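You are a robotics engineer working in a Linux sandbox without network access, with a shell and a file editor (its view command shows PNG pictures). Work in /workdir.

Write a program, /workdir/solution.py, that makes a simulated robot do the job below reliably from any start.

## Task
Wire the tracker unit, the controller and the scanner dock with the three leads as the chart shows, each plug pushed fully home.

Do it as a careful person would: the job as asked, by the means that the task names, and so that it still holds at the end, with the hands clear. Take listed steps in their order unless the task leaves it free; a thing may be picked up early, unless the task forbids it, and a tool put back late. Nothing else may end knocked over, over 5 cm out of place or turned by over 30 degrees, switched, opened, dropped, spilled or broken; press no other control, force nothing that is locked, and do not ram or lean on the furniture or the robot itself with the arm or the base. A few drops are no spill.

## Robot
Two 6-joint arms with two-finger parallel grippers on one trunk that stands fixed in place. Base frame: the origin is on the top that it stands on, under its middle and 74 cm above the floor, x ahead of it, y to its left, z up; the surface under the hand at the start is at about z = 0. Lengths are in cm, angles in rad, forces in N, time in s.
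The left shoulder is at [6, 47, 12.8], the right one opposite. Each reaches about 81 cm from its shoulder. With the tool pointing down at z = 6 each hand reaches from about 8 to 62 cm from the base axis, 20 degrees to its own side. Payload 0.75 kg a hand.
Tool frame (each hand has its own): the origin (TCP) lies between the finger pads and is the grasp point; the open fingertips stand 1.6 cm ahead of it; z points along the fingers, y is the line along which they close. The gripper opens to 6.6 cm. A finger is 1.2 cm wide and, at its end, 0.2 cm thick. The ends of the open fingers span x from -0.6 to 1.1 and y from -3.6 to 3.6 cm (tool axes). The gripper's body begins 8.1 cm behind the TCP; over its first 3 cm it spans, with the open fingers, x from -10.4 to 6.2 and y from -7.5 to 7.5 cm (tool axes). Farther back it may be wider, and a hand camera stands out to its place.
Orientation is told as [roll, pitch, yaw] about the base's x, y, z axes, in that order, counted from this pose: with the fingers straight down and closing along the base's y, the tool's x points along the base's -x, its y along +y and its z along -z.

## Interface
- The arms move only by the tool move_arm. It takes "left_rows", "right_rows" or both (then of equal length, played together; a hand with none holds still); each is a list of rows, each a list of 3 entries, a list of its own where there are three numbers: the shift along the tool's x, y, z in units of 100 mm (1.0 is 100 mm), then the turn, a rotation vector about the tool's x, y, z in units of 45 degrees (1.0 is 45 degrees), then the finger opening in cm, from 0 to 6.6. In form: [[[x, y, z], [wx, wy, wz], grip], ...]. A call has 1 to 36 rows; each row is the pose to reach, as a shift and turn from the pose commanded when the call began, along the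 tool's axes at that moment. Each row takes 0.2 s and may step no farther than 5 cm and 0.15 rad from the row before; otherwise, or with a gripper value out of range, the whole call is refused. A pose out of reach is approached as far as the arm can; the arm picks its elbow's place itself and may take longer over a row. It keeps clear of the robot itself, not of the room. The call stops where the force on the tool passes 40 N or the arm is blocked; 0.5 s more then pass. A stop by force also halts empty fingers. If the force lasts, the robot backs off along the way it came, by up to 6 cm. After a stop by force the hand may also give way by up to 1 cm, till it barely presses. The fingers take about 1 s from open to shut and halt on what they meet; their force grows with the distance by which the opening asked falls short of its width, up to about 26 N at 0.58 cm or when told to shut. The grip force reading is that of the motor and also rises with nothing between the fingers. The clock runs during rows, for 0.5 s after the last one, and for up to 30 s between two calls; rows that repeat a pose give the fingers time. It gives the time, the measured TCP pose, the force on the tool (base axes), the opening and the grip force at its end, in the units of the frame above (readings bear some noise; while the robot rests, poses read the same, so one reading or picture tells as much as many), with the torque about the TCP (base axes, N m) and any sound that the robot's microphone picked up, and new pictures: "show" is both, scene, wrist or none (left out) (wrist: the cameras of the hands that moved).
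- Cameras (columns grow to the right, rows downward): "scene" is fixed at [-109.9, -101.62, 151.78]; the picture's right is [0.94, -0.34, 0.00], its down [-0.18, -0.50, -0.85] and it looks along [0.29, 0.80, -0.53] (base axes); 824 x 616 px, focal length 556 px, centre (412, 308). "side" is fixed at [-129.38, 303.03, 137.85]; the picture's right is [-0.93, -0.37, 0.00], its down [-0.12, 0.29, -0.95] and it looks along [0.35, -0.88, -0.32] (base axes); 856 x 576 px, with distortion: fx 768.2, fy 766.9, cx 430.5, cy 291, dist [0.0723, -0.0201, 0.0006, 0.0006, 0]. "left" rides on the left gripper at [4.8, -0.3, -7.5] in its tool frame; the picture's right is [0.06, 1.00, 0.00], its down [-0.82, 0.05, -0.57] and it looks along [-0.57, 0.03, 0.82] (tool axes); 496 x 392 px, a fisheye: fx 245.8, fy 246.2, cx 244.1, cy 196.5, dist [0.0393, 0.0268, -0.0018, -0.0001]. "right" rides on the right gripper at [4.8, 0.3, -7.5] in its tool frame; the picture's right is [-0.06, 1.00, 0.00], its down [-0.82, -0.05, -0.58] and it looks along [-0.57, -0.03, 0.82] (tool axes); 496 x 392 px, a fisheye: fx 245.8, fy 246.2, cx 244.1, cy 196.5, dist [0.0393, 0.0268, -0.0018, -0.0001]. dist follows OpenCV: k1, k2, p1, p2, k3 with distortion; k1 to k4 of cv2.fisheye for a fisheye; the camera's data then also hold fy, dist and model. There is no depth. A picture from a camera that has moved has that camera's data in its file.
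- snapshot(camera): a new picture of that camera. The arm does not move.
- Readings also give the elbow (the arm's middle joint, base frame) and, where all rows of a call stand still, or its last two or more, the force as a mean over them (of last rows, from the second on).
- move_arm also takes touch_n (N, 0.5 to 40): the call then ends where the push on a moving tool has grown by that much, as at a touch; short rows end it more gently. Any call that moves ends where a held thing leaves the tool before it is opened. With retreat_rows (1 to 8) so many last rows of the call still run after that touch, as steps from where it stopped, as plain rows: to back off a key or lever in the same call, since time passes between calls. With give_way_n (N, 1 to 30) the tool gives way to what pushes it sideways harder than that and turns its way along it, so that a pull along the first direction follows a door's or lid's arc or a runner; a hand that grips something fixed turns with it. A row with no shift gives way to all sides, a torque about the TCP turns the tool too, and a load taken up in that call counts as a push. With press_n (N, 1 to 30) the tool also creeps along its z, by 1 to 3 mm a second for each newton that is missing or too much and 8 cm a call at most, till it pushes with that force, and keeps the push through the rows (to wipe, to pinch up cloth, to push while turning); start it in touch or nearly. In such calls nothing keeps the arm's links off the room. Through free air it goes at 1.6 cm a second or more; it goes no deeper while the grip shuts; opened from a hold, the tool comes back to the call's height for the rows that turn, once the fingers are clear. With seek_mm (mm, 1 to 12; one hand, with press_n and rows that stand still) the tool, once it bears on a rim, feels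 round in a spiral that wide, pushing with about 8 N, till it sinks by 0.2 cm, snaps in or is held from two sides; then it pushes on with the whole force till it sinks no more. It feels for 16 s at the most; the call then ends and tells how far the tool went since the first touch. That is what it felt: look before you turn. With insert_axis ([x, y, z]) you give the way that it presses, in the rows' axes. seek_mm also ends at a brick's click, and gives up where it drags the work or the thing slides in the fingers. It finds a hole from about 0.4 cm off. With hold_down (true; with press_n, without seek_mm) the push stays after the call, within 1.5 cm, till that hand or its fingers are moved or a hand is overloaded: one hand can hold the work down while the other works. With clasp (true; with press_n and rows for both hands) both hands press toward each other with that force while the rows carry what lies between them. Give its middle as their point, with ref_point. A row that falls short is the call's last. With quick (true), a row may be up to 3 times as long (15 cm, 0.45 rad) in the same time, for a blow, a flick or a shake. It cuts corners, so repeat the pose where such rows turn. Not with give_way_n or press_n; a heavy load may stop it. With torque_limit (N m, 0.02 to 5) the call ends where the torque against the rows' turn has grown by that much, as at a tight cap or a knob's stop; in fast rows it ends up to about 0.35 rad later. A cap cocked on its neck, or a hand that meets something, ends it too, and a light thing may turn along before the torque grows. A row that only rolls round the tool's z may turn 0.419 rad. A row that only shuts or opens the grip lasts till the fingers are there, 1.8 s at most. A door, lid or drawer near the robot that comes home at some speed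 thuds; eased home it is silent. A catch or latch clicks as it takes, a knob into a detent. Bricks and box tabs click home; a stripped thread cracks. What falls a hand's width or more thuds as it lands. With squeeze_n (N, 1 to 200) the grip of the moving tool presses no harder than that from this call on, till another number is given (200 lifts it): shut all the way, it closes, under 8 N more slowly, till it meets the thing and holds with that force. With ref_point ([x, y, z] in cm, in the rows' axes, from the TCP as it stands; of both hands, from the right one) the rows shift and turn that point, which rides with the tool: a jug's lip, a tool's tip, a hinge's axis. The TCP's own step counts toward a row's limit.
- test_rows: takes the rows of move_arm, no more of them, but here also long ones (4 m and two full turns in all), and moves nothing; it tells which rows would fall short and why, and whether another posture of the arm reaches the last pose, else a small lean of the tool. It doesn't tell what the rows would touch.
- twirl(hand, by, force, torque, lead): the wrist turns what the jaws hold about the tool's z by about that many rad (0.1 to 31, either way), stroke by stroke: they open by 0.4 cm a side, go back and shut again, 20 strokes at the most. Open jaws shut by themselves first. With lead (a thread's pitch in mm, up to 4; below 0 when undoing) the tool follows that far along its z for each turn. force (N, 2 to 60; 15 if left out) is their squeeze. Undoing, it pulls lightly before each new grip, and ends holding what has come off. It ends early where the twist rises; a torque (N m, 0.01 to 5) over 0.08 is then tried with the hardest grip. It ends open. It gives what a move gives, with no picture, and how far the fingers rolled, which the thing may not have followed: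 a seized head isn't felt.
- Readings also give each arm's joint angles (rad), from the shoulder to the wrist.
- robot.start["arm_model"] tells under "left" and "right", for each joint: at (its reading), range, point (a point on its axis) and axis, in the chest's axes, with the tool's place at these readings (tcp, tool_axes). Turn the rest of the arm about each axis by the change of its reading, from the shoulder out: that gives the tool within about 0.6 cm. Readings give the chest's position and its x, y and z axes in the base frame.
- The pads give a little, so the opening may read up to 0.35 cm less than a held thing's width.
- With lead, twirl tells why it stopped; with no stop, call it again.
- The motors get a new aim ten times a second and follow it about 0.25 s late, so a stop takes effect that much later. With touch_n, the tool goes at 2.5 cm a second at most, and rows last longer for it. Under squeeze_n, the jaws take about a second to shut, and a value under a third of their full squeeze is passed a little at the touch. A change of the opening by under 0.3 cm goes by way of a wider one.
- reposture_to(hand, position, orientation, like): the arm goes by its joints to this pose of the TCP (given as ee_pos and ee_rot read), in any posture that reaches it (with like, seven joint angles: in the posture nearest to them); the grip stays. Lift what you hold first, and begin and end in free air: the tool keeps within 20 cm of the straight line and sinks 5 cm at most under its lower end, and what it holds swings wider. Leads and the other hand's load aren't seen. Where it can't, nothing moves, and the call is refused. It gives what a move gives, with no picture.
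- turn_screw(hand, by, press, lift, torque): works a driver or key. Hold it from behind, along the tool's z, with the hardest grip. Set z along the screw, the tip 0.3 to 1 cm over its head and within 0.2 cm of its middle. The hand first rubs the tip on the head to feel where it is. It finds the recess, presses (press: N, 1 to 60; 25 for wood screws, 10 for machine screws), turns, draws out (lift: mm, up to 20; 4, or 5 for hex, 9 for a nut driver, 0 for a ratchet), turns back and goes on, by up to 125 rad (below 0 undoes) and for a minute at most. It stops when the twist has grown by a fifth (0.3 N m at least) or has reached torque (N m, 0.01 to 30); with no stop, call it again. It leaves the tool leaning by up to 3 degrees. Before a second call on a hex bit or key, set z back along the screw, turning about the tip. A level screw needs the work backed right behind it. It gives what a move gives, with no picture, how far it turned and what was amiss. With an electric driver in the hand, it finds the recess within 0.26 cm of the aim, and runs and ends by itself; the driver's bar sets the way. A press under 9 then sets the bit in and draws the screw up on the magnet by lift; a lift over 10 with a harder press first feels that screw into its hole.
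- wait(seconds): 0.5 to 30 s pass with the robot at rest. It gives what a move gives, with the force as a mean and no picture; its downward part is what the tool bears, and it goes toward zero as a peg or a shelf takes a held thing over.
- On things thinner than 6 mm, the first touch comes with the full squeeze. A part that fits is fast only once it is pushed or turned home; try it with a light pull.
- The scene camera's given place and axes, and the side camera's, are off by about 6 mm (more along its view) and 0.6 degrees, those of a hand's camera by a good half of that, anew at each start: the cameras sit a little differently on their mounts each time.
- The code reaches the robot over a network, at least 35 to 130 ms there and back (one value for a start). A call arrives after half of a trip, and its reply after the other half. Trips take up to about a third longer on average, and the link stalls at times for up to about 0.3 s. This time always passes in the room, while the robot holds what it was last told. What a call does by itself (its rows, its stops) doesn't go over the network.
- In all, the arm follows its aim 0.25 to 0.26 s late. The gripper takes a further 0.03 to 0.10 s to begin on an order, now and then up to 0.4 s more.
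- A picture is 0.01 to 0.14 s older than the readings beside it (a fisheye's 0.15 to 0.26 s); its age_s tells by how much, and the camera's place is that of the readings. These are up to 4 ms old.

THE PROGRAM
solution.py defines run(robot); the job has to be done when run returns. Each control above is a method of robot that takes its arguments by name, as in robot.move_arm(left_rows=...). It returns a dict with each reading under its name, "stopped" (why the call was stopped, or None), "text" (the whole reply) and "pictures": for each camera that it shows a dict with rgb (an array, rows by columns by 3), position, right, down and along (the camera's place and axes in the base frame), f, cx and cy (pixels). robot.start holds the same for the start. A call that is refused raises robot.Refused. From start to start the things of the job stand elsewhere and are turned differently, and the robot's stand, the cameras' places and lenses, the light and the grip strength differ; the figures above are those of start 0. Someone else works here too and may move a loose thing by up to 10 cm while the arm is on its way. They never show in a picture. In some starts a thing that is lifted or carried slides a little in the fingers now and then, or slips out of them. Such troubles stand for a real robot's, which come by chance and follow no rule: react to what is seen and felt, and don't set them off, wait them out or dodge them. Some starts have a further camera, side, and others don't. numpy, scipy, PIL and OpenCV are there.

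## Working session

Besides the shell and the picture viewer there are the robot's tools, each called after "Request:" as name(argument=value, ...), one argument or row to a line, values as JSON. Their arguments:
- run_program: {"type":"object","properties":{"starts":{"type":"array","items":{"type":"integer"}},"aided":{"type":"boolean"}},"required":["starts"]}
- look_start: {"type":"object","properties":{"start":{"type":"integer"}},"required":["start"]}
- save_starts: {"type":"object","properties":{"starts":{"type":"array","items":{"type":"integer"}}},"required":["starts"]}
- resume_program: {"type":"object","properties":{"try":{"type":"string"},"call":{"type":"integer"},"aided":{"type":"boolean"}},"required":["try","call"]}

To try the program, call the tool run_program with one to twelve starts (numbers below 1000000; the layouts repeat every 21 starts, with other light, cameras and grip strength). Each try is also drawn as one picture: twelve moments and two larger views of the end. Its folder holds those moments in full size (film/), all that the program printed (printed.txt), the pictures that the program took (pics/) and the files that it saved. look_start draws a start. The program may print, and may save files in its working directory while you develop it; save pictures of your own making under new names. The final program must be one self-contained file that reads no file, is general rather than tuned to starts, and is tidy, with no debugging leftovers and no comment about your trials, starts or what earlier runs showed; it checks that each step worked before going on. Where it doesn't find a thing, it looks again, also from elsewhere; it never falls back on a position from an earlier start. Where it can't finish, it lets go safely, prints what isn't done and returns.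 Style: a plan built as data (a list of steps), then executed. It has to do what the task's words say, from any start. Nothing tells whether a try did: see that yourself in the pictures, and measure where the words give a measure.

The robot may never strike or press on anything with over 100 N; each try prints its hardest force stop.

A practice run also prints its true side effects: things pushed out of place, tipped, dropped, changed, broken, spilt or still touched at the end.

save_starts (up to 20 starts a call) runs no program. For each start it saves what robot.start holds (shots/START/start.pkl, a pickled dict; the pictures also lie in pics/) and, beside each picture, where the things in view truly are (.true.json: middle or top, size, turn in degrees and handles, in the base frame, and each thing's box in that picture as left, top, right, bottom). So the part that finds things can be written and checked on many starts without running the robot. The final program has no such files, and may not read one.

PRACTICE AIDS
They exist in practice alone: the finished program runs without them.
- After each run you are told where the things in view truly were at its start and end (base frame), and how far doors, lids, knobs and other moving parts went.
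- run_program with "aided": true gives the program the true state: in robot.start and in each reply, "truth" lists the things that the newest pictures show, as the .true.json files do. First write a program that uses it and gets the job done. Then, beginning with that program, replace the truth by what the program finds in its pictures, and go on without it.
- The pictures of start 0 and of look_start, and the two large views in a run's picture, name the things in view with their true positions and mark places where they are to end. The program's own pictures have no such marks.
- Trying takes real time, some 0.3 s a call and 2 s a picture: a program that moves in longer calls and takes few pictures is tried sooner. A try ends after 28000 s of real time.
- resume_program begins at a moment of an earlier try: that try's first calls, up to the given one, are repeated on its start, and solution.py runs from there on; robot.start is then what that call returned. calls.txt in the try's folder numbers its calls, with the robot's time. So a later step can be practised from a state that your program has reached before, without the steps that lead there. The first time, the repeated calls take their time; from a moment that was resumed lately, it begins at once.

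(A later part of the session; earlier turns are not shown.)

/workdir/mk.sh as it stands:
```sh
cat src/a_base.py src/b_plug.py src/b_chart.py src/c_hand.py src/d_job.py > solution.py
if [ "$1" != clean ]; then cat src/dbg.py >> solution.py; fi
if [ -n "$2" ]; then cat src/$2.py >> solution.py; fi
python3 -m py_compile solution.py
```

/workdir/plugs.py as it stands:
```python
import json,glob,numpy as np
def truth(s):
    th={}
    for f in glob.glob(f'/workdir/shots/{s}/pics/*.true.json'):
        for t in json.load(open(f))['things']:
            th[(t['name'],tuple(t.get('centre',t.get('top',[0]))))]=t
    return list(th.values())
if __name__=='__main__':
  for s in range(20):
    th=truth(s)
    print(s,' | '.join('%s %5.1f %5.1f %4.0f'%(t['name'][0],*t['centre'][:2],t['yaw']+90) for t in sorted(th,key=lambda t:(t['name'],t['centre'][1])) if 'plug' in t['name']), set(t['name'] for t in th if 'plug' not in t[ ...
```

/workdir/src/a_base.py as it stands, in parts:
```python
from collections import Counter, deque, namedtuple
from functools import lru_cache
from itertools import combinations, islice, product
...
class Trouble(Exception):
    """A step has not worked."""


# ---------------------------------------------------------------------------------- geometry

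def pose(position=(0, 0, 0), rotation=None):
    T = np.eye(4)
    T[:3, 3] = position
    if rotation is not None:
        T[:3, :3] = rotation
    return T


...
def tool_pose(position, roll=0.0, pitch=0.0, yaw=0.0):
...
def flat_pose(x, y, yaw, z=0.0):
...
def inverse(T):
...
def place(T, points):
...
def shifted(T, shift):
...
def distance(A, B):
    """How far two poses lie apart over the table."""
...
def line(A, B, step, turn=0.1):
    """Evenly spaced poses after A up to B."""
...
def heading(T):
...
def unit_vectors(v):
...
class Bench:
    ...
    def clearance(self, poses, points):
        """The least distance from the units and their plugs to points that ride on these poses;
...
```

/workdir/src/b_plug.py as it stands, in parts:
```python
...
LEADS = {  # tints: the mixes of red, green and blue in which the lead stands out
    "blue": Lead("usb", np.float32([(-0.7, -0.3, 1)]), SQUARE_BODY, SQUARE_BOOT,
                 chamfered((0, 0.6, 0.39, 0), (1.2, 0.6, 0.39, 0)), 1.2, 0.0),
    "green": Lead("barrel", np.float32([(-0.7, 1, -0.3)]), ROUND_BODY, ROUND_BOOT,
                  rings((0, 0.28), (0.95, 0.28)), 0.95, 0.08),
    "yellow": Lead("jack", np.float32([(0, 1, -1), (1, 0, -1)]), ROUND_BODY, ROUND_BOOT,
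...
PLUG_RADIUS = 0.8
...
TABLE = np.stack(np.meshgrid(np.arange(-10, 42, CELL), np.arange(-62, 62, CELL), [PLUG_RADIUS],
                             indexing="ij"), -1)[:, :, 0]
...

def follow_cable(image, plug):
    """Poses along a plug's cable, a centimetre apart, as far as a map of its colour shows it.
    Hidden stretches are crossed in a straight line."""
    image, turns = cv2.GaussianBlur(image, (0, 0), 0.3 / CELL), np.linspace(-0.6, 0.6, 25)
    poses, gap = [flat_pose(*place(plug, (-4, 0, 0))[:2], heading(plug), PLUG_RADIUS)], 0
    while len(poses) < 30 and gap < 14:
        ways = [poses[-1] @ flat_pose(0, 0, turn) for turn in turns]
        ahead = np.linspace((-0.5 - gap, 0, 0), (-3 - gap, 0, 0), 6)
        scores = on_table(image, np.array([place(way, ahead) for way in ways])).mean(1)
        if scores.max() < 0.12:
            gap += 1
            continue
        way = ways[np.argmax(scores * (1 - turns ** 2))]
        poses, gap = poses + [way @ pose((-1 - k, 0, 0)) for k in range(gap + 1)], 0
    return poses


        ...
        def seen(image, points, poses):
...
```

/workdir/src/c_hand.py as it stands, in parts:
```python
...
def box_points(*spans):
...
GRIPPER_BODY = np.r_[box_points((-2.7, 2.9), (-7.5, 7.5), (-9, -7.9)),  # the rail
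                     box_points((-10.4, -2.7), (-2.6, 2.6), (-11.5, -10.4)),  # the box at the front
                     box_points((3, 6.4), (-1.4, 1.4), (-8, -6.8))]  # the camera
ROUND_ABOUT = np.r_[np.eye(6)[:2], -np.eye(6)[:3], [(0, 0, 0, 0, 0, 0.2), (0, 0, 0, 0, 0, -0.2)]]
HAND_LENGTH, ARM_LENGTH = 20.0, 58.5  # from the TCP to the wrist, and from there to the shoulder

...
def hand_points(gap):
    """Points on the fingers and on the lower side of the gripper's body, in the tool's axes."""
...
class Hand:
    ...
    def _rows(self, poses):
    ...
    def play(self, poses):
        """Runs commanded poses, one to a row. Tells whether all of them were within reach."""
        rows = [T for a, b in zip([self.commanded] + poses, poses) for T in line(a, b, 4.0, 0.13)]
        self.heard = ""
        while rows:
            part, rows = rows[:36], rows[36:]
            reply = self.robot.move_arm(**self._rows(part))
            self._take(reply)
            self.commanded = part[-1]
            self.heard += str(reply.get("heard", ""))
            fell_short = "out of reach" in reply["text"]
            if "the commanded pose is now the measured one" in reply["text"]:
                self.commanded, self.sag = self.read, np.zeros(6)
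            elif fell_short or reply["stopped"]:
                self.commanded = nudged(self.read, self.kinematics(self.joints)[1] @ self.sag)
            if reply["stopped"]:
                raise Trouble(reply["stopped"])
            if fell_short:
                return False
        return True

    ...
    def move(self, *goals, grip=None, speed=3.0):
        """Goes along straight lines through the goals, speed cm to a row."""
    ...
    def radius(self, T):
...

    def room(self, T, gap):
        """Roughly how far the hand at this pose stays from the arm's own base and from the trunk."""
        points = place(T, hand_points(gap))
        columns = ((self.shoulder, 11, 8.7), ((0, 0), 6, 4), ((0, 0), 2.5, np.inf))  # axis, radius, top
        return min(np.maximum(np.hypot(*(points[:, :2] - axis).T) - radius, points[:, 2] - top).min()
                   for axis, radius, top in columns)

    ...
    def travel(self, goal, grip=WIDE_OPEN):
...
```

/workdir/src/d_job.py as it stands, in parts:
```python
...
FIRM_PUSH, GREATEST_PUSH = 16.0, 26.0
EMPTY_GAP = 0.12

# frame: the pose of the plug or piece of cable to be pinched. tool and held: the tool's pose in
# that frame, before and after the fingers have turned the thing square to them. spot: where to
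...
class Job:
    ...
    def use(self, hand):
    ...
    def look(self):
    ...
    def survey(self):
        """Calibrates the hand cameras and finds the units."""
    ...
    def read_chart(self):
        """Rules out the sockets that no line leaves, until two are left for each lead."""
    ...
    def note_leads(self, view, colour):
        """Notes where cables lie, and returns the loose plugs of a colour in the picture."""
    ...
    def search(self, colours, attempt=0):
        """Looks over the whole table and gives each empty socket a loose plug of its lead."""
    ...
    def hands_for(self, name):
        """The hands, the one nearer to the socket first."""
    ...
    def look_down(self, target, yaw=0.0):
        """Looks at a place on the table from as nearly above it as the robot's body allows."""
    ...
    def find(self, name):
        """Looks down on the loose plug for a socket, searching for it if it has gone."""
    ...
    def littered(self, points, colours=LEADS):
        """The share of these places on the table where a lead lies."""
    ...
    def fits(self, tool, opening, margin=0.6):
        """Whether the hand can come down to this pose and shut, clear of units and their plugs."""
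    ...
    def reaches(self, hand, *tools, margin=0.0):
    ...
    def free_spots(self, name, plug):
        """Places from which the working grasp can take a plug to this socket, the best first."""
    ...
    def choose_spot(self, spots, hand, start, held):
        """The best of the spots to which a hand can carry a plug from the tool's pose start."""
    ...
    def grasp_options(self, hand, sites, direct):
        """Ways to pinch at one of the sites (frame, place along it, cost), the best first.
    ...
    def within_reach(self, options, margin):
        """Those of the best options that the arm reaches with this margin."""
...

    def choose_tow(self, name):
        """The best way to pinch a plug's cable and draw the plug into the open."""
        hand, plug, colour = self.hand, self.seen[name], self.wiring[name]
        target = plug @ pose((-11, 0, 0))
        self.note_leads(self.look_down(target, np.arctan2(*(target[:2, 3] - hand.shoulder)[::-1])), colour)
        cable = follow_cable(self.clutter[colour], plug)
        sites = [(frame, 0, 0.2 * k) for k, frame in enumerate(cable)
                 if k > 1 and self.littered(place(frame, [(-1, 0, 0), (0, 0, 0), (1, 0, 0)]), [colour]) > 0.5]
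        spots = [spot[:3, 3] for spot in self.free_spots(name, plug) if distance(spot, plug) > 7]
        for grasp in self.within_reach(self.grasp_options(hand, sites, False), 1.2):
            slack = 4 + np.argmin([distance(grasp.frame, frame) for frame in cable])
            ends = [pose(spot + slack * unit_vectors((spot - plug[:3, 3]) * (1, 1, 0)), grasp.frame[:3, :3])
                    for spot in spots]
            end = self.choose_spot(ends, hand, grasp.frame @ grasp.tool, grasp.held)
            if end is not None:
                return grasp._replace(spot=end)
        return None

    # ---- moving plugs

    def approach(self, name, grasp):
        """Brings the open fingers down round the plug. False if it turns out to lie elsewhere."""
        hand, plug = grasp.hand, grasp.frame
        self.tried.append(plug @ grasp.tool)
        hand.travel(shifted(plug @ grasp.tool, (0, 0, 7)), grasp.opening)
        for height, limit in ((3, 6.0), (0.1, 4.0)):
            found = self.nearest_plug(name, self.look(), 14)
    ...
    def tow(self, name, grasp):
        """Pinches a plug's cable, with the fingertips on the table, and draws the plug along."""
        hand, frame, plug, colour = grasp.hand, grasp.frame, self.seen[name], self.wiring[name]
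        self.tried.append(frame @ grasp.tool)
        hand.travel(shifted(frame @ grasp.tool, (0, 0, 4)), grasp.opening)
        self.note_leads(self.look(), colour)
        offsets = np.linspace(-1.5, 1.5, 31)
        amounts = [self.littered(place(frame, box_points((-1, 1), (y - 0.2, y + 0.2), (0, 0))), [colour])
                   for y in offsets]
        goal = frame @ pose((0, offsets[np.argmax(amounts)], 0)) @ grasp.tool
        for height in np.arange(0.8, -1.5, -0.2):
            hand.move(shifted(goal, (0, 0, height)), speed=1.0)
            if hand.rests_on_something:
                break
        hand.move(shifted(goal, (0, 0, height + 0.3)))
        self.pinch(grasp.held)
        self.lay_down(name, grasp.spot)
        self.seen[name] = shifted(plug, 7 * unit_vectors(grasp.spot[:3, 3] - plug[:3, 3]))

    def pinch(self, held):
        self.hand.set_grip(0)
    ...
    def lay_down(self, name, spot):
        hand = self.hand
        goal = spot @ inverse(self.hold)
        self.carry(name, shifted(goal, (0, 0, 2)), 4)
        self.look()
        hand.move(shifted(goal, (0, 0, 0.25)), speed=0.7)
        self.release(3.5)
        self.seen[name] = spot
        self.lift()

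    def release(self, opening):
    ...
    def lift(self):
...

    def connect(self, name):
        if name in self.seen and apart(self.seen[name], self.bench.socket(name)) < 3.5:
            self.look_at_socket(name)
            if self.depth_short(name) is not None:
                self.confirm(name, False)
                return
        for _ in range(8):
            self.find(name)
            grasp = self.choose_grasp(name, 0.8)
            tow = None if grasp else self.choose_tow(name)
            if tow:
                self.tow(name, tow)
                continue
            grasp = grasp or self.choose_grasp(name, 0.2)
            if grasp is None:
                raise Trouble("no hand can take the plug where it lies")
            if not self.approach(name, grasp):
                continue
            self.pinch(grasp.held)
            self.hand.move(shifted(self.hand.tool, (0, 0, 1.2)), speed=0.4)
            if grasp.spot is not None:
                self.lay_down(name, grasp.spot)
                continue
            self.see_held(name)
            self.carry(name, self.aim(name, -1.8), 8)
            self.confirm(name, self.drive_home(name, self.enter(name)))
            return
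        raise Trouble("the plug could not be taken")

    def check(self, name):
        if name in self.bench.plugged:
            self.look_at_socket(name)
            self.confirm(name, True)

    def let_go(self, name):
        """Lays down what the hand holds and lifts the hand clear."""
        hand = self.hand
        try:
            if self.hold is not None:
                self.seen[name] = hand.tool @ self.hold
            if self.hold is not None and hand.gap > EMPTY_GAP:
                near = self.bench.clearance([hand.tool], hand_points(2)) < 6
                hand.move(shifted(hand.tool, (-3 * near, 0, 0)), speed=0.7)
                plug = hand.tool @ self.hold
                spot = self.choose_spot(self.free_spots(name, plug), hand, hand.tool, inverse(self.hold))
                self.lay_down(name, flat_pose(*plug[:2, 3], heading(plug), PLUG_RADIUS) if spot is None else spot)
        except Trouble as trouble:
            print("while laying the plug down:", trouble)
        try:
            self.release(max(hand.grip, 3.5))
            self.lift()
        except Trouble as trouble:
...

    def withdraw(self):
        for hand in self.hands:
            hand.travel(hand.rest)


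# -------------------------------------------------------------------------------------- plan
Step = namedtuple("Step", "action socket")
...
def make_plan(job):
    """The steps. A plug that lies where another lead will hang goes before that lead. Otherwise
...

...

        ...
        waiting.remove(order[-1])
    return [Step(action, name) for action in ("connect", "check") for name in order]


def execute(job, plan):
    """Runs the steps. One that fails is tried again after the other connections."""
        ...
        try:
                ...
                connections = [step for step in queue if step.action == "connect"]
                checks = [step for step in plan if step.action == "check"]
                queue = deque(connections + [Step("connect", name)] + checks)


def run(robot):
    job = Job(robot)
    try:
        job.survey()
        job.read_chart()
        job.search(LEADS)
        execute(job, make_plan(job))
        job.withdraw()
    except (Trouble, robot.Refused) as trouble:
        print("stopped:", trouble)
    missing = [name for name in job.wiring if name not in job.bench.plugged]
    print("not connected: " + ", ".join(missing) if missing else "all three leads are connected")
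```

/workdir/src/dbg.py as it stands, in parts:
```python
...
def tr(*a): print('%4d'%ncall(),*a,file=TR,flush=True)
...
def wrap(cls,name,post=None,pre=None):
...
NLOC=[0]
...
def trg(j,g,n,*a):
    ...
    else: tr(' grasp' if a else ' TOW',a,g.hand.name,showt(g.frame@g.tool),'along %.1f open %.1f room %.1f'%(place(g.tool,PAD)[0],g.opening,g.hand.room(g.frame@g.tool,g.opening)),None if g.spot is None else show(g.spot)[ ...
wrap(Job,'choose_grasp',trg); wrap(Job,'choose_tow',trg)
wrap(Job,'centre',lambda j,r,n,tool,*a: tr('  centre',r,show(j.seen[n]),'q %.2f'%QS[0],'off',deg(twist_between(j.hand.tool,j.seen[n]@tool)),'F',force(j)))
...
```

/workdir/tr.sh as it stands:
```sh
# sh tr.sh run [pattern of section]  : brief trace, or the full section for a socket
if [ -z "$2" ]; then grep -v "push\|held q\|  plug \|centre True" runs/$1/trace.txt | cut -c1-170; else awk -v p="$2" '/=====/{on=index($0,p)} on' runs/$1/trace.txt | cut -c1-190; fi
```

View /tmp/b.png

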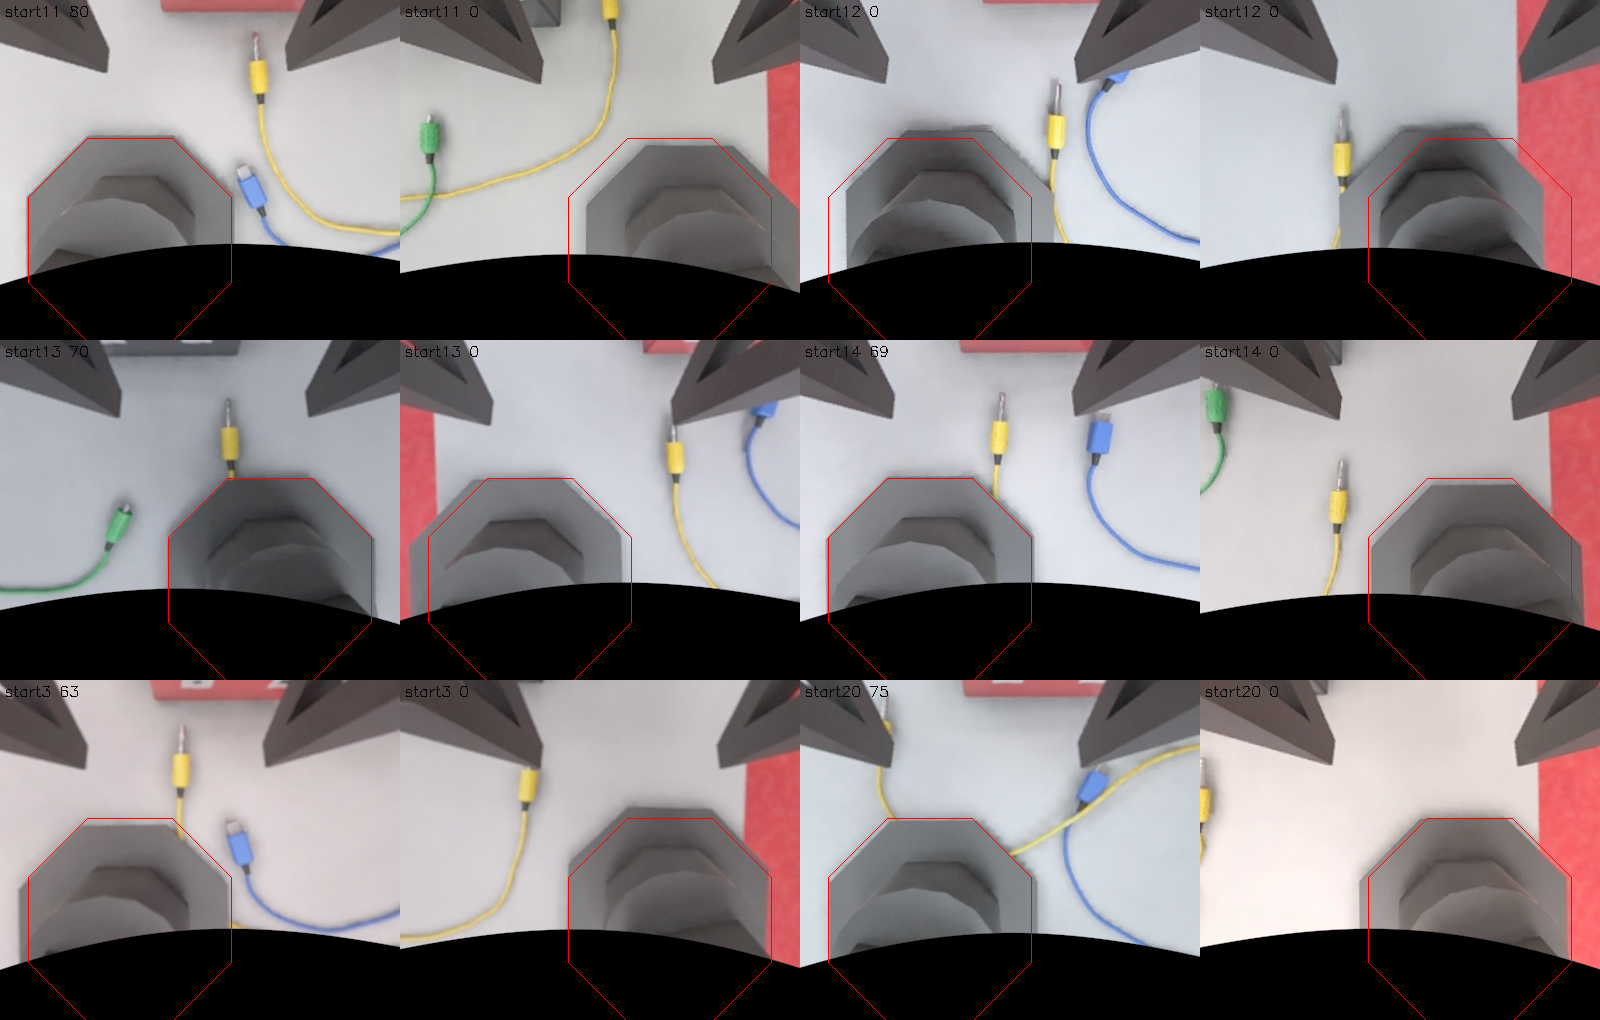

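```bash
cd /workdir; mkdir -p old/src_022 && cp src/*.py old/src_022/; python3 - <<'E'
import re
def sub(f,a,b,n=1):
    s=open(f).read(); assert s.count(a)>=1,(f,a); open(f,'w').write(s.replace(a,b) if n==0 else s.replace(a,b,n))
H='src/c_hand.py'; J='src/d_job.py'; P='src/b_plug.py'
sub(H,"""                     box_points((-10.4, -2.7), (-2.6, 2.6), (-11.5, -10.4)),  # the box at the front
""","""                     box_points((-10.4, -2.7), (-2.6, 2.6), (-11.5, -10.4)),  # the box at the front
                     box_points((-11.9, -11), (-2.6, 2.6), (-16, -12.5)),  # its upper end
""")
sub(H,"""            reply = self.robot.move_arm(**self._rows(part))
""","""            try:
                reply = self.robot.move_arm(**self._rows(part))
            except self.robot.Refused as refusal:
                raise Trouble(str(refusal)) from refusal
""")
sub(H,"""    def room(self, T, gap):""","""    def from_foot(self, points):
        \"\"\"How far places on the table lie from the arm's eight-sided foot.\"\"\"
        x, y = np.abs(points[:, :2] - self.shoulder).T
        return np.max([x, y, (x + y) / np.sqrt(2)], 0) - FOOT_SIZE

    def room(self, T, gap):""")
sub(H,"""HAND_LENGTH, ARM_LENGTH""","""FOOT_SIZE = 10.2  # from the arm's first axis to the sides of its foot
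HAND_LENGTH, ARM_LENGTH""")
sub(P,'''def follow_cable(image, plug):
    """Poses along a plug's cable, a centimetre apart, as far as a map of its colour shows it.
    Hidden stretches are crossed in a straight line."""''','''def follow_cable(image, start):
    """Poses along a cable, a centimetre apart, from one on it backward as far as a map of its
    colour shows it. Hidden stretches are crossed in a straight line."""''')
sub(P,"[flat_pose(*place(plug, (-4, 0, 0))[:2], heading(plug), PLUG_RADIUS)], 0","[flat_pose(*start[:2, 3], heading(start), PLUG_RADIUS)], 0")
s=open(J).read()
a=s.index("    def choose_tow(self, name):"); b=s.index("    # ---- moving plugs")
s=s[:a]+'''    def cable_grasps(self, colour, start):
        """Ways to pinch a cable behind a pose on it, each with the length of cable between."""
        cable = follow_cable(self.clutter[colour], start)
        sites = [(frame, 0, 0.2 * k) for k, frame in enumerate(cable)
                 if k > 1 and self.littered(place(frame, np.outer((-1, 0, 1), (1, 0, 0))), [colour]) > 0.5]
        for grasp in self.within_reach(self.grasp_options(self.hand, sites, False), 1.2):
            yield grasp, np.argmin([distance(grasp.frame, frame) for frame in cable])

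    def choose_tow(self, name):
        """The best way to pinch a plug's cable and draw the plug into the open."""
        hand, plug, colour = self.hand, self.seen[name], self.wiring[name]
        target = plug @ pose((-11, 0, 0))
        self.note_leads(self.look_down(target, hand.bearing(target[:3, 3])), colour)
        ways = [(spot - plug)[:3, 3] * (1, 1, 0) for spot in self.free_spots(name, plug)
                if distance(spot, plug) > 7]
        for grasp, length in self.cable_grasps(colour, plug @ pose((-4, 0, 0))):
            ends = [pose(plug[:3, 3] + way + (4 + length) * unit_vectors(way), grasp.frame[:3, :3])
                    for way in ways]
            end = self.choose_spot(ends, hand, grasp.frame @ grasp.tool, grasp.held)
            if end is not None:
                return grasp._replace(spot=end)
        return None

    def choose_pull(self, colour, contact):
        """The best way to draw a cable away from its contact with the foot of the arm at work."""
        hand = self.hand
        start = flat_pose(*contact[:2], hand.bearing(contact) + 1.2 * hand.side)
        for grasp, _ in self.cable_grasps(colour, start):
            away = hand.bearing(grasp.frame[:3, 3]) + np.array([0.5, 0, -0.4]) * hand.side
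            for end in (shifted(grasp.frame, (6 * np.cos(way), 6 * np.sin(way), 0)) for way in away):
                if (self.fits(end @ grasp.held, 3.5, 1.0) and hand.room(end @ grasp.held, 3.5) > 0
                        and self.reaches(hand, grasp.frame @ grasp.tool, end @ grasp.held, margin=1.0)):
                    return grasp._replace(spot=end)
        raise Trouble("the lead cannot be drawn away from the arm's foot")

'''+s[b:]
open(J,'w').write(s)
sub(H,"""    def from_foot(""","""    def bearing(self, point):
        return np.arctan2(*(point[:2] - self.shoulder)[::-1])

    def from_foot(""")
sub(J,'''        """Pinches a plug's cable, with the fingertips on the table, and draws the plug along."""
        hand, frame, plug, colour = grasp.hand, grasp.frame, self.seen[name], self.wiring[name]
''','''        """Pinches a cable, with the fingertips on the table, and takes it to the grasp's spot."""
        hand, frame, colour = grasp.hand, grasp.frame, self.wiring[name]
''')
sub(J,'''        hand.move(shifted(goal, (0, 0, height + 0.3)))
        self.pinch(grasp.held)
        self.lay_down(name, grasp.spot)
        self.seen[name] = shifted(plug, 7 * unit_vectors(grasp.spot[:3, 3] - plug[:3, 3]))
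''','''        self.pinch(grasp.held)
        self.lay_down(name, grasp.spot)
''')
sub(J,'''        self.release(3.5)
        self.seen[name] = spot
        self.lift()
''','''        self.release(3.5)
        self.lift()
''')
sub(J,'''    def connect(self, name):
''','''    def connect(self, name):
        if name in self.bench.plugged:
            return
''')
sub(J,'''            self.find(name)
''','''            plug = self.find(name)
''')
sub(J,'''                self.tow(name, tow)
''','''                self.tow(name, tow)
                self.seen[name] = shifted(plug, 7 * unit_vectors((tow.spot - plug)[:3, 3]))
''')
sub(J,'''                self.lay_down(name, grasp.spot)
                continue
''','''                self.lay_down(name, grasp.spot)
                self.seen[name] = grasp.spot
                continue
''')
sub(J,'''    def check(self, name):
''','''    def clear(self, name):
        """Sees that the cable from a socket does not lie against the foot of the nearer arm."""
        hand, socket, colour = self.hands_for(name)[0], self.bench.socket(name), self.wiring[name]
        self.use(hand)
        for _ in range(4):
            hand.travel(socket @ tool_pose((-8.5, 0, 13), 0, 0.3))
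            self.clutter[colour][:] = 0
            self.note_leads(self.look(), colour)
            cable = TABLE[self.clutter[colour] > 0.5]
            near = cable[hand.from_foot(cable) < FOOT_MARGIN]
            if len(near) < 3:
                return
            self.tow(name, self.choose_pull(colour, near[np.argmin(near[:, 1] * hand.side + near[:, 0])]))
        raise Trouble("the lead lies against the arm's foot")

    def check(self, name):
''')
sub(J,"EMPTY_GAP = 0.12\n","EMPTY_GAP = 0.12\nFOOT_MARGIN = 0.8\n")
s=open(J).read()
a=s.index("    def let_go(self, name):"); b=s.index("    def withdraw(self):")
s=s[:a]+'''    def put_aside(self, name):
        """Draws the held plug back from the units and lays it down, in a good place if it can."""
        hand = self.hand
        if self.bench.clearance([hand.tool], hand_points(2)) < 6:
            hand.move(shifted(hand.tool, (-3, 0, 0)), speed=0.7)
        plug = hand.tool @ self.hold
        spot = self.choose_spot(self.free_spots(name, plug), hand, hand.tool, inverse(self.hold))
        self.seen[name] = flat_pose(*plug[:2, 3], heading(plug), PLUG_RADIUS) if spot is None else spot
        self.lay_down(name, self.seen[name])

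    def let_go(self, name):
        """Lays down what the hand holds and lifts the hand clear."""
        hand = self.hand
        if self.hold is not None:
            self.seen[name] = hand.tool @ self.hold
        for _ in range(2):
            if self.hold is not None and hand.gap > EMPTY_GAP:
                with reported("while laying the plug down"):
                    self.put_aside(name)
        with reported("while lifting the hand"):
            self.release(max(hand.grip, 3.5))
            self.lift()

'''+s[b:]
s=s.replace('''        for hand in self.hands:
            hand.travel(hand.rest)
''','''        for hand in self.hands:
            with reported(f"while withdrawing the {hand.name} hand"):
                hand.travel(hand.rest)
''')
s=s.replace('''    return [Step(action, name) for action in ("connect", "check") for name in order]
''','''    outer = [name for name in order if job.hands_for(name)[0].radius(sockets[name]) < 30]
    return ([Step("connect", name) for name in order] + [Step("clear", name) for name in outer]
            + [Step("check", name) for name in order])
''')
s=s.replace('''                checks = [step for step in plan if step.action == "check"]
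''','''                checks = [step for step in plan if step.action != "connect"]
''')
a=s.index("def run(robot):")
s=s[:a]+'''def run(robot):
    job = Job(robot)
    with reported("stopped"):
        job.survey()
        job.read_chart()
        job.search(LEADS)
        execute(job, make_plan(job))
    job.withdraw()
    missing = [name for name in job.wiring if name not in job.bench.plugged] if job.wiring else ["all"]
    print("not connected: " + ", ".join(missing) if missing else "all three leads are connected")
'''
open(J,'w').write(s)
A='src/a_base.py'
sub(A,"from functools import","from contextlib import contextmanager\nfrom functools import")
sub(A,'''    """A step has not worked."""
''','''    """A step has not worked."""


@contextmanager
def reported(what):
    """Prints a trouble and goes on."""
    try:
        yield
    except Trouble as trouble:
        print(f"{what}: {trouble}")
''')
sub('src/dbg.py',"wrap(Job,'choose_grasp',trg); wrap(Job,'choose_tow',trg)","wrap(Job,'choose_grasp',trg); wrap(Job,'choose_tow',trg); wrap(Job,'choose_pull',lambda j,g,c,p: (tr(' PULL contact',p),trg(j,g,c)))\nwrap(Job,'clear',pre=lambda j,n: tr('===== clear',n))\nwrap(Hand,'from_foot',lambda h,r,p: tr('  from foot %.2f loc %d'%(r.min(initial=99),NLOC[0])))")
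E
sh mk.sh; grep -n "tow\b" src/d_job.py
```

```text
299:    def choose_tow(self, name):
365:    def tow(self, name, grasp):
539:            tow = None if grasp else self.choose_tow(name)
540:            if tow:
541:                self.tow(name, tow)
542:                self.seen[name] = shifted(plug, 7 * unit_vectors((tow.spot - plug)[:3, 3]))
573:            self.tow(name, self.choose_pull(colour, near[np.argmin(near[:, 1] * hand.side + near[:, 0])]))
```

```bash
cd /workdir; sed -i 's/hand.bearing(contact) + 1.2 \* hand.side/hand.bearing(contact) + 1.95 * hand.side/' src/d_job.py
cat > src/exp11.py <<'E'

FOOT_MARGIN=3.0
def make_plan(job): return [Step(a,n) for a in ('connect','clear','check') for n in ('TRIGGER','SYNC')]
E
sh mk.sh dbg exp11; python3 plugs.py | head -30
```

```text
0 b  16.3  14.6   -7 | b  19.2  38.4   -7 | g  23.9 -16.5    5 | g  21.9   6.4    5 | y  15.5 -20.9   -5 | y  21.8  52.8   -5 {'wiring chart'}
1 b  12.1   6.6  -22 | b  21.1  28.8  -22 | g  16.7 -14.9   -8 | g  20.0   7.9   -8 | y  14.6 -34.5   -4 | y  19.5  39.4   -4 {'wiring chart'}
2 b  18.4  -1.5   14 | b  12.7  21.8   14 | g  20.6 -35.7   17 | g  13.8 -13.7   17 | y  19.2 -41.6    1 | y  18.6  32.4    0 set()
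3 b  20.8  12.6   17 | b  13.9  35.6   17 | g  13.4 -14.8   18 | g   6.7   7.1   19 | y  19.1 -32.7   -7 | y  22.4  41.2   -3 {'wiring chart'}
4 b  16.3   3.1   -5 | b  18.4  27.0   -5 | g  11.1 -14.4   15 | g   5.4   7.9   14 | y  20.6 -34.9   -2 | y  23.1  39.0   -2 {'wiring chart'}
5 b  16.3  12.3  -18 | b  23.5  35.2  -18 | g  10.5 -24.7  -21 | g  18.5  -3.1  -20 | y  20.9 -21.4    0 | y  21.0  52.7    0 {'wiring chart'}
6 b   6.8   7.6  -19 | b  14.7  30.4  -19 | g  13.5 -25.6  -10 | g  14.8  -2.5   -9 | y  22.9 -24.5   -4 | y  24.5  49.5   -1 {'wiring chart'}
7 b   6.8  -9.8  -34 | b  19.8  10.4  -36 | g  17.5 -26.1  -10 | g  21.4  -3.4  -10 | y  23.4 -44.1    1 | y  22.0  29.9    3 set()
8 b   9.1  12.0  -31 | b  21.6  32.5  -32 | g  12.7 -20.9  -21 | g  20.9   0.7  -21 | y  22.4 -34.0    2 | y  19.4  39.9    2 {'wiring chart'}
9 b  16.6   6.1  -17 | b  23.7  29.0  -17 | g  15.4 -10.8   25 | g   5.6  10.0   25 | y  12.9 -33.0   -7 | y  21.9  40.5   -7 {'wiring chart'}
10 b  12.9   8.5    4 | b  10.8  31.8    2 | g  15.8 -23.1  -18 | g  22.8  -1.1  -18 | y  27.1 -44.3    6 | y  19.0  29.3    5 {'wiring chart'}
11 b  20.6  13.1   25 | b  10.7  35.0   25 | g  16.9 -20.4    3 | g  13.6   2.3    2 | y  31.4 -39.1    6 | y  22.8  34.4    5 {'wiring chart'}
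12 b  11.0  10.0  -29 | b  22.6  31.0  -29 | g  15.8 -21.0   -6 | g  18.4   1.9   -6 | y  14.8 -37.3   -2 | y  17.3  36.7   -2 {'wiring chart'}
13 b  15.2  -1.4  -20 | b  23.3  21.2  -20 | g  11.7 -31.9  -26 | g  21.8 -11.2  -26 | y  20.7 -43.0    1 | y  18.8  31.0    1 set()
14 b  15.9   6.6  -10 | b  19.9  30.3  -10 | g  24.3 -21.5    2 | g  23.4   1.5    2 | y  15.3 -33.7   -4 | y  20.9  40.1   -4 {'wiring chart'}
15 b  21.9  12.0   17 | b  14.8  35.0   17 | g  20.3 -16.7   25 | g  10.6   4.1   24 | y  21.9 -22.6    1 | y  20.8  51.4    1 {'wiring chart'}
16 b  12.9  10.6  -26 | b  23.3  32.2  -26 | g  19.6 -17.3    0 | g  19.5   5.8    0 | y  20.7 -25.4   -3 | y  24.9  48.5   -3 {'wiring chart'}
17 b  18.2  -0.9  -12 | b  23.1  22.6  -12 | g  14.5 -31.8   -6 | g  16.9  -8.9   -6 | y  19.2 -37.5    4 | y  13.8  36.3    4 set()
18 b  13.7  -4.4   17 | b   8.4  19.1   16 | g  19.3 -32.5   35 | g   7.3 -12.8   36 | y  22.8 -45.8    4 | y  14.7  27.8   13 set()
19 b  23.5  -1.3   14 | b  17.9  22.0   14 | g  18.5 -30.1   30 | g   6.9 -10.1   30 | y  22.1 -40.9   10 | y   9.7  32.0   10 set()
```

Request:
run_program(
  starts=[10,11,20,13],
  aided=true,
)

```text
start 10: the program ran to its end; ended at 305 s after 199 calls; force stops 0; side effects: none; picture: runs/023_start10/film.png
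truly, at the start (base frame, cm): blue lead middle [3.2, 19.6, 0.4]; blue plug middle [10.8, 31.8, 0.8], turned -88.0 degrees; blue plug middle [12.9, 8.5, 0.8], turned -86.0 degrees; green lead middle [11.4, -9.6, 0.3]; green plug middle [22.8, -1.1, 0.8], turned -108.0 degrees; green plug middle [15.8, -23.1, 0.8], turned -108.0 degrees; yellow lead middle [7.6, -9.2, 0.3]; yellow plug middle [19.0, 29.3, 0.8], turned -85.0 degrees; yellow plug middle [27.1, -44.3, 0.8], turned -84.0 degrees; wiring chart middle [57.9, -2.4, 13.3], turned -82.0 degrees; lead carton middle [59.0, -37.0, 3.5], turned -96.0 degrees
truly, at the end (base frame, cm): blue lead middle [3.1, 19.7, 0.4]; blue plug middle [10.8, 31.8, 0.8], turned -88.0 degrees; blue plug middle [12.9, 8.6, 0.9], turned -87.0 degrees; green lead middle [11.4, -9.6, 0.3]; green plug middle [22.8, -1.1, 0.8], turned -108.0 degrees; green plug middle [15.8, -23.1, 0.8], turned -108.0 degrees; yellow lead middle [11.2, 1.7, 1.4]; yellow plug middle [27.9, 40.0, 5.0], turned -90.0 degrees; yellow plug middle [27.9, -30.0, 5.0], turned -90.0 degrees; lead carton middle [59.0, -37.0, 3.5], turned -96.0 degrees
not connected: DATA, CAMERA, SENSOR, POWER

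start 11: the program ran to its end; ended at 323 s after 211 calls; force stops 0; side effects: none; picture: runs/023_start11/film.png
truly, at the start (base frame, cm): blue lead middle [7.9, 20.5, 0.3]; blue plug middle [10.7, 35.0, 0.8], turned -65.0 degrees; blue plug middle [20.6, 13.1, 0.8], turned -65.0 degrees; green lead middle [6.9, -9.7, 0.5]; green plug middle [13.6, 2.3, 0.9], turned -88.0 degrees; green plug middle [16.9, -20.4, 0.9], turned -87.0 degrees; yellow lead middle [11.4, -3.8, 0.3]; yellow plug middle [22.8, 34.4, 0.8], turned -85.0 degrees; yellow plug middle [31.4, -39.1, 0.8], turned -84.0 degrees; wiring chart middle [58.2, -0.2, 13.3], turned -81.0 degrees; lead carton middle [59.0, -37.0, 3.5], turned -96.0 degrees
truly, at the end (base frame, cm): blue lead middle [7.9, 20.5, 0.3]; blue plug middle [10.7, 35.0, 0.8], turned -65.0 degrees; blue plug middle [20.6, 13.1, 0.8], turned -65.0 degrees; green lead middle [6.4, -7.6, 0.4]; green plug middle [13.7, 2.9, 0.8], turned -100.0 degrees; green plug middle [15.7, -19.5, 0.9], turned -97.0 degrees; yellow lead middle [13.1, 0.6, 1.4]; yellow plug middle [27.9, 40.0, 5.0], turned -90.0 degrees; yellow plug middle [27.9, -30.0, 5.0], turned -90.0 degrees; lead carton middle [59.0, -37.0, 3.5], turned -96.0 degrees
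not connected: DATA, CAMERA, SENSOR, POWER

start 20: the program ran to its end; ended at 445 s after 285 calls; force stops 1, the hardest at 48 N; side effects: none; picture: runs/023_start20/film.png
truly, at the start (base frame, cm): blue lead middle [6.2, 24.8, 0.3]; blue plug middle [19.3, 31.4, 0.8], turned -118.0 degrees; blue plug middle [8.1, 10.2, 0.8], turned -118.0 degrees; green lead middle [2.2, -6.5, 0.3]; green plug middle [12.3, 3.4, 0.8], turned -100.0 degrees; green plug middle [8.4, -19.3, 0.8], turned -100.0 degrees; yellow lead middle [15.5, 16.0, 0.5]; yellow plug middle [25.3, 51.9, 0.8], turned -95.0 degrees; yellow plug middle [18.9, -21.9, 0.8], turned -95.0 degrees; wiring chart middle [59.0, 9.5, 13.3], turned -96.0 degrees
truly, at the end (base frame, cm): blue lead middle [6.5, 24.7, 0.3]; blue plug middle [20.3, 32.1, 0.8], turned -109.0 degrees; blue plug middle [8.1, 10.2, 0.8], turned -118.0 degrees; green lead middle [2.2, -6.5, 0.3]; green plug middle [12.3, 3.4, 0.8], turned -100.0 degrees; green plug middle [8.3, -19.3, 0.8], turned -100.0 degrees; yellow lead middle [19.7, 3.3, 1.2]; yellow plug middle [27.9, 40.0, 5.0], turned -89.0 degrees; yellow plug middle [27.9, -30.0, 5.0], turned -90.0 degrees; lead carton middle [59.0, -37.0, 3.5], turned -96.0 degrees
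clear SYNC: stopped in row 1 (left hand): the force on the tool passed its limit at 48 N (the readings are from after the stop); the commanded pose is now the measured one
not connected: DATA, CAMERA, SENSOR, POWER

start 13: the program ran to its end; ended at 345 s after 222 calls; force stops 0; side effects: none; picture: runs/023_start13/film.png
truly, at the start (base frame, cm): blue lead middle [11.2, 12.8, 0.3]; blue plug middle [23.3, 21.2, 0.8], turned -110.0 degrees; blue plug middle [15.2, -1.4, 0.8], turned -110.0 degrees; green lead middle [9.3, -17.9, 0.3]; green plug middle [21.8, -11.2, 0.8], turned -116.0 degrees; green plug middle [11.7, -31.9, 0.8], turned -116.0 degrees; yellow lead middle [4.2, -6.4, 0.3]; yellow plug middle [18.8, 31.0, 0.8], turned -89.0 degrees; yellow plug middle [20.7, -43.0, 0.8], turned -89.0 degrees; lead carton middle [59.0, -47.0, 3.5], turned -96.0 degrees
truly, at the end (base frame, cm): blue lead middle [11.2, 12.8, 0.3]; blue plug middle [23.3, 21.2, 0.8], turned -110.0 degrees; blue plug middle [15.2, -1.4, 0.8], turned -110.0 degrees; green lead middle [11.8, -13.9, 0.3]; green plug middle [22.3, -10.7, 0.8], turned -146.0 degrees; green plug middle [14.6, -28.1, 0.8], turned -126.0 degrees; yellow lead middle [10.2, -3.8, 1.2]; yellow plug middle [27.9, 30.0, 5.0], turned -90.0 degrees; yellow plug middle [27.9, -40.0, 5.0], turned -90.0 degrees; lead carton middle [59.0, -47.0, 3.5], turned -96.0 degrees
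not connected: DATA, CAMERA, SENSOR, POWER
```

```bash
cd /workdir; for s in 10 11 20 13; do echo "######## $s"; sh tr.sh 023_start$s | sed -n '/clear/,$p'; done; python3 -c "
import cv2,numpy as np,glob
ims=[]
for r in sorted(glob.glob('runs/023_*')):
    f=sorted(glob.glob(r+'/film/*.png'))
    for g in f[-4:]:
        i=cv2.imread(g)[60:330,110:550].copy(); cv2.putText(i,r[5:]+g[-12:-4],(4,260),0,0.5,(0,255,255),2); ims.append(i)
cv2.imwrite('/tmp/b.png',np.vstack([np.hstack(ims[i:i+4]) for i in range(0,len(ims),4)]))"
```

```text
######## 10
 183 ===== clear TRIGGER
 186   from foot 6.59 loc 68
 186 ===== clear SYNC
 189   from foot 5.35 loc 61
 189 ===== check TRIGGER
 192   short 0.07 q 1.00 loc 84 [-0.07  0.01  0.05 -0.57  0.54  0.04]
 193 ===== check SYNC
 196   short 0.1 q 1.00 loc 101 [-0.1  -0.01  0.08 -0.4   0.08  0.42]
######## 11
 195 ===== clear TRIGGER
 198   from foot 4.80 loc 64
 198 ===== clear SYNC
 201   from foot 6.06 loc 71
 201 ===== check TRIGGER
 204   short 0.09 q 1.00 loc 94 [-0.09 -0.    0.09 -0.59  0.89  0.31]
 205 ===== check SYNC
 208   short 0.12 q 1.00 loc 92 [-0.12  0.    0.07 -0.22  0.36 -0.15]
######## 20
 201 ===== clear TRIGGER
 204   from foot 12.95 loc 61
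 204 ===== clear SYNC
 207   from foot -0.71 loc 78
 210  PULL contact [13.5 36.5  0.8]
 210  TOW () left [ 15.89  27.92   1.97  -0.   -17.19 -65.48] along 0.0 open 4.0 room 2.0 [ 18.67  22.55 114.52]
 220   pinch 0.24 [ 16.18  27.98   1.66   0.03 -16.97 -64.96] [-1.18  5.74  4.63]
 226   laid [ 18.36  22.35  13.98  -0.21 -17.94 -66.43] [ 0.79  0.64 -2.62]
 228   from foot 1.64 loc 81
 231  PULL contact [15.  37.5  0.8]
 231  TOW () left [ 15.17  35.17   1.92   0.   -31.51  96.66] along 0.0 open 4.0 room 2.1 [18.86 30.81 96.66]
 241   pinch 0.25 [ 15.73  35.28   1.64  -1.43 -31.37  96.66] [ 6.2  -0.64 10.84]
 246    STOPPED stopped in row 1 (left hand): the force on the tool passed its limit at 48 N (the readings are from after the stop); the commanded pose is now the measure
 246 ===== let_go SYNC <run_path>.Trouble: stopped in row 1 (left hand): the force on the tool passed its limit at 48 N (the readings are from after the stop); the comman
 248 ===== connect SYNC () {} t=382
 248 ===== clear TRIGGER
 251   from foot 10.83 loc 75
 251 ===== clear SYNC
 254   from foot 2.87 loc 78
 257  PULL contact [16.5 39.   0.8]
 257  TOW () left [ 16.97  35.     1.97   0.   -17.19 103.04] along 0.0 open 4.0 room 2.4 [ 18.97  29.39 103.04]
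 267   pinch 0.22 [ 17.07  34.96   1.82  -0.59 -16.96 103.36] [-1.52  1.45 21.92]
 273   laid [ 17.72  29.32  14.01  -0.52 -16.84 103.64] [ 0.42  0.29 -2.21]
 275   from foot 5.17 loc 80
 275 ===== check TRIGGER
 278   short 0.09 q 1.00 loc 84 [-0.09  0.01  0.06 -0.12  0.89 -0.21]
 279 ===== check SYNC
 282   short 0.05 q 1.00 loc 83 [-0.05 -0.01  0.01 -0.23  0.8   0.53]
######## 13
 184 ===== clear TRIGGER
 187   from foot 1.62 loc 67
 190  PULL contact [ 10.25 -34.     0.8 ]
 190  TOW () right [  8.09 -30.58   1.97   0.   -17.19 -56.95] along 0.0 open 4.0 room 1.8 [ 11.63 -25.76 -56.95]
 201   pinch 0.33 [  8.21 -30.46   1.65   0.14 -17.1  -57.16] [-1.82 -1.17 21.68]
 207   laid [ 11.36 -25.75  14.05  -0.19 -16.72 -56.02] [-0.01 -0.35 -2.53]
 209   from foot 3.04 loc 74
 209 ===== clear SYNC
 212   from foot 8.35 loc 76
 212 ===== check TRIGGER
 215   short 0.09 q 1.00 loc 90 [-0.09  0.01  0.04  0.06  1.39  0.1 ]
 216 ===== check SYNC
 219   short 0.07 q 1.00 loc 81 [-0.07  0.02  0.03 -0.45  1.32 -0.35]
```

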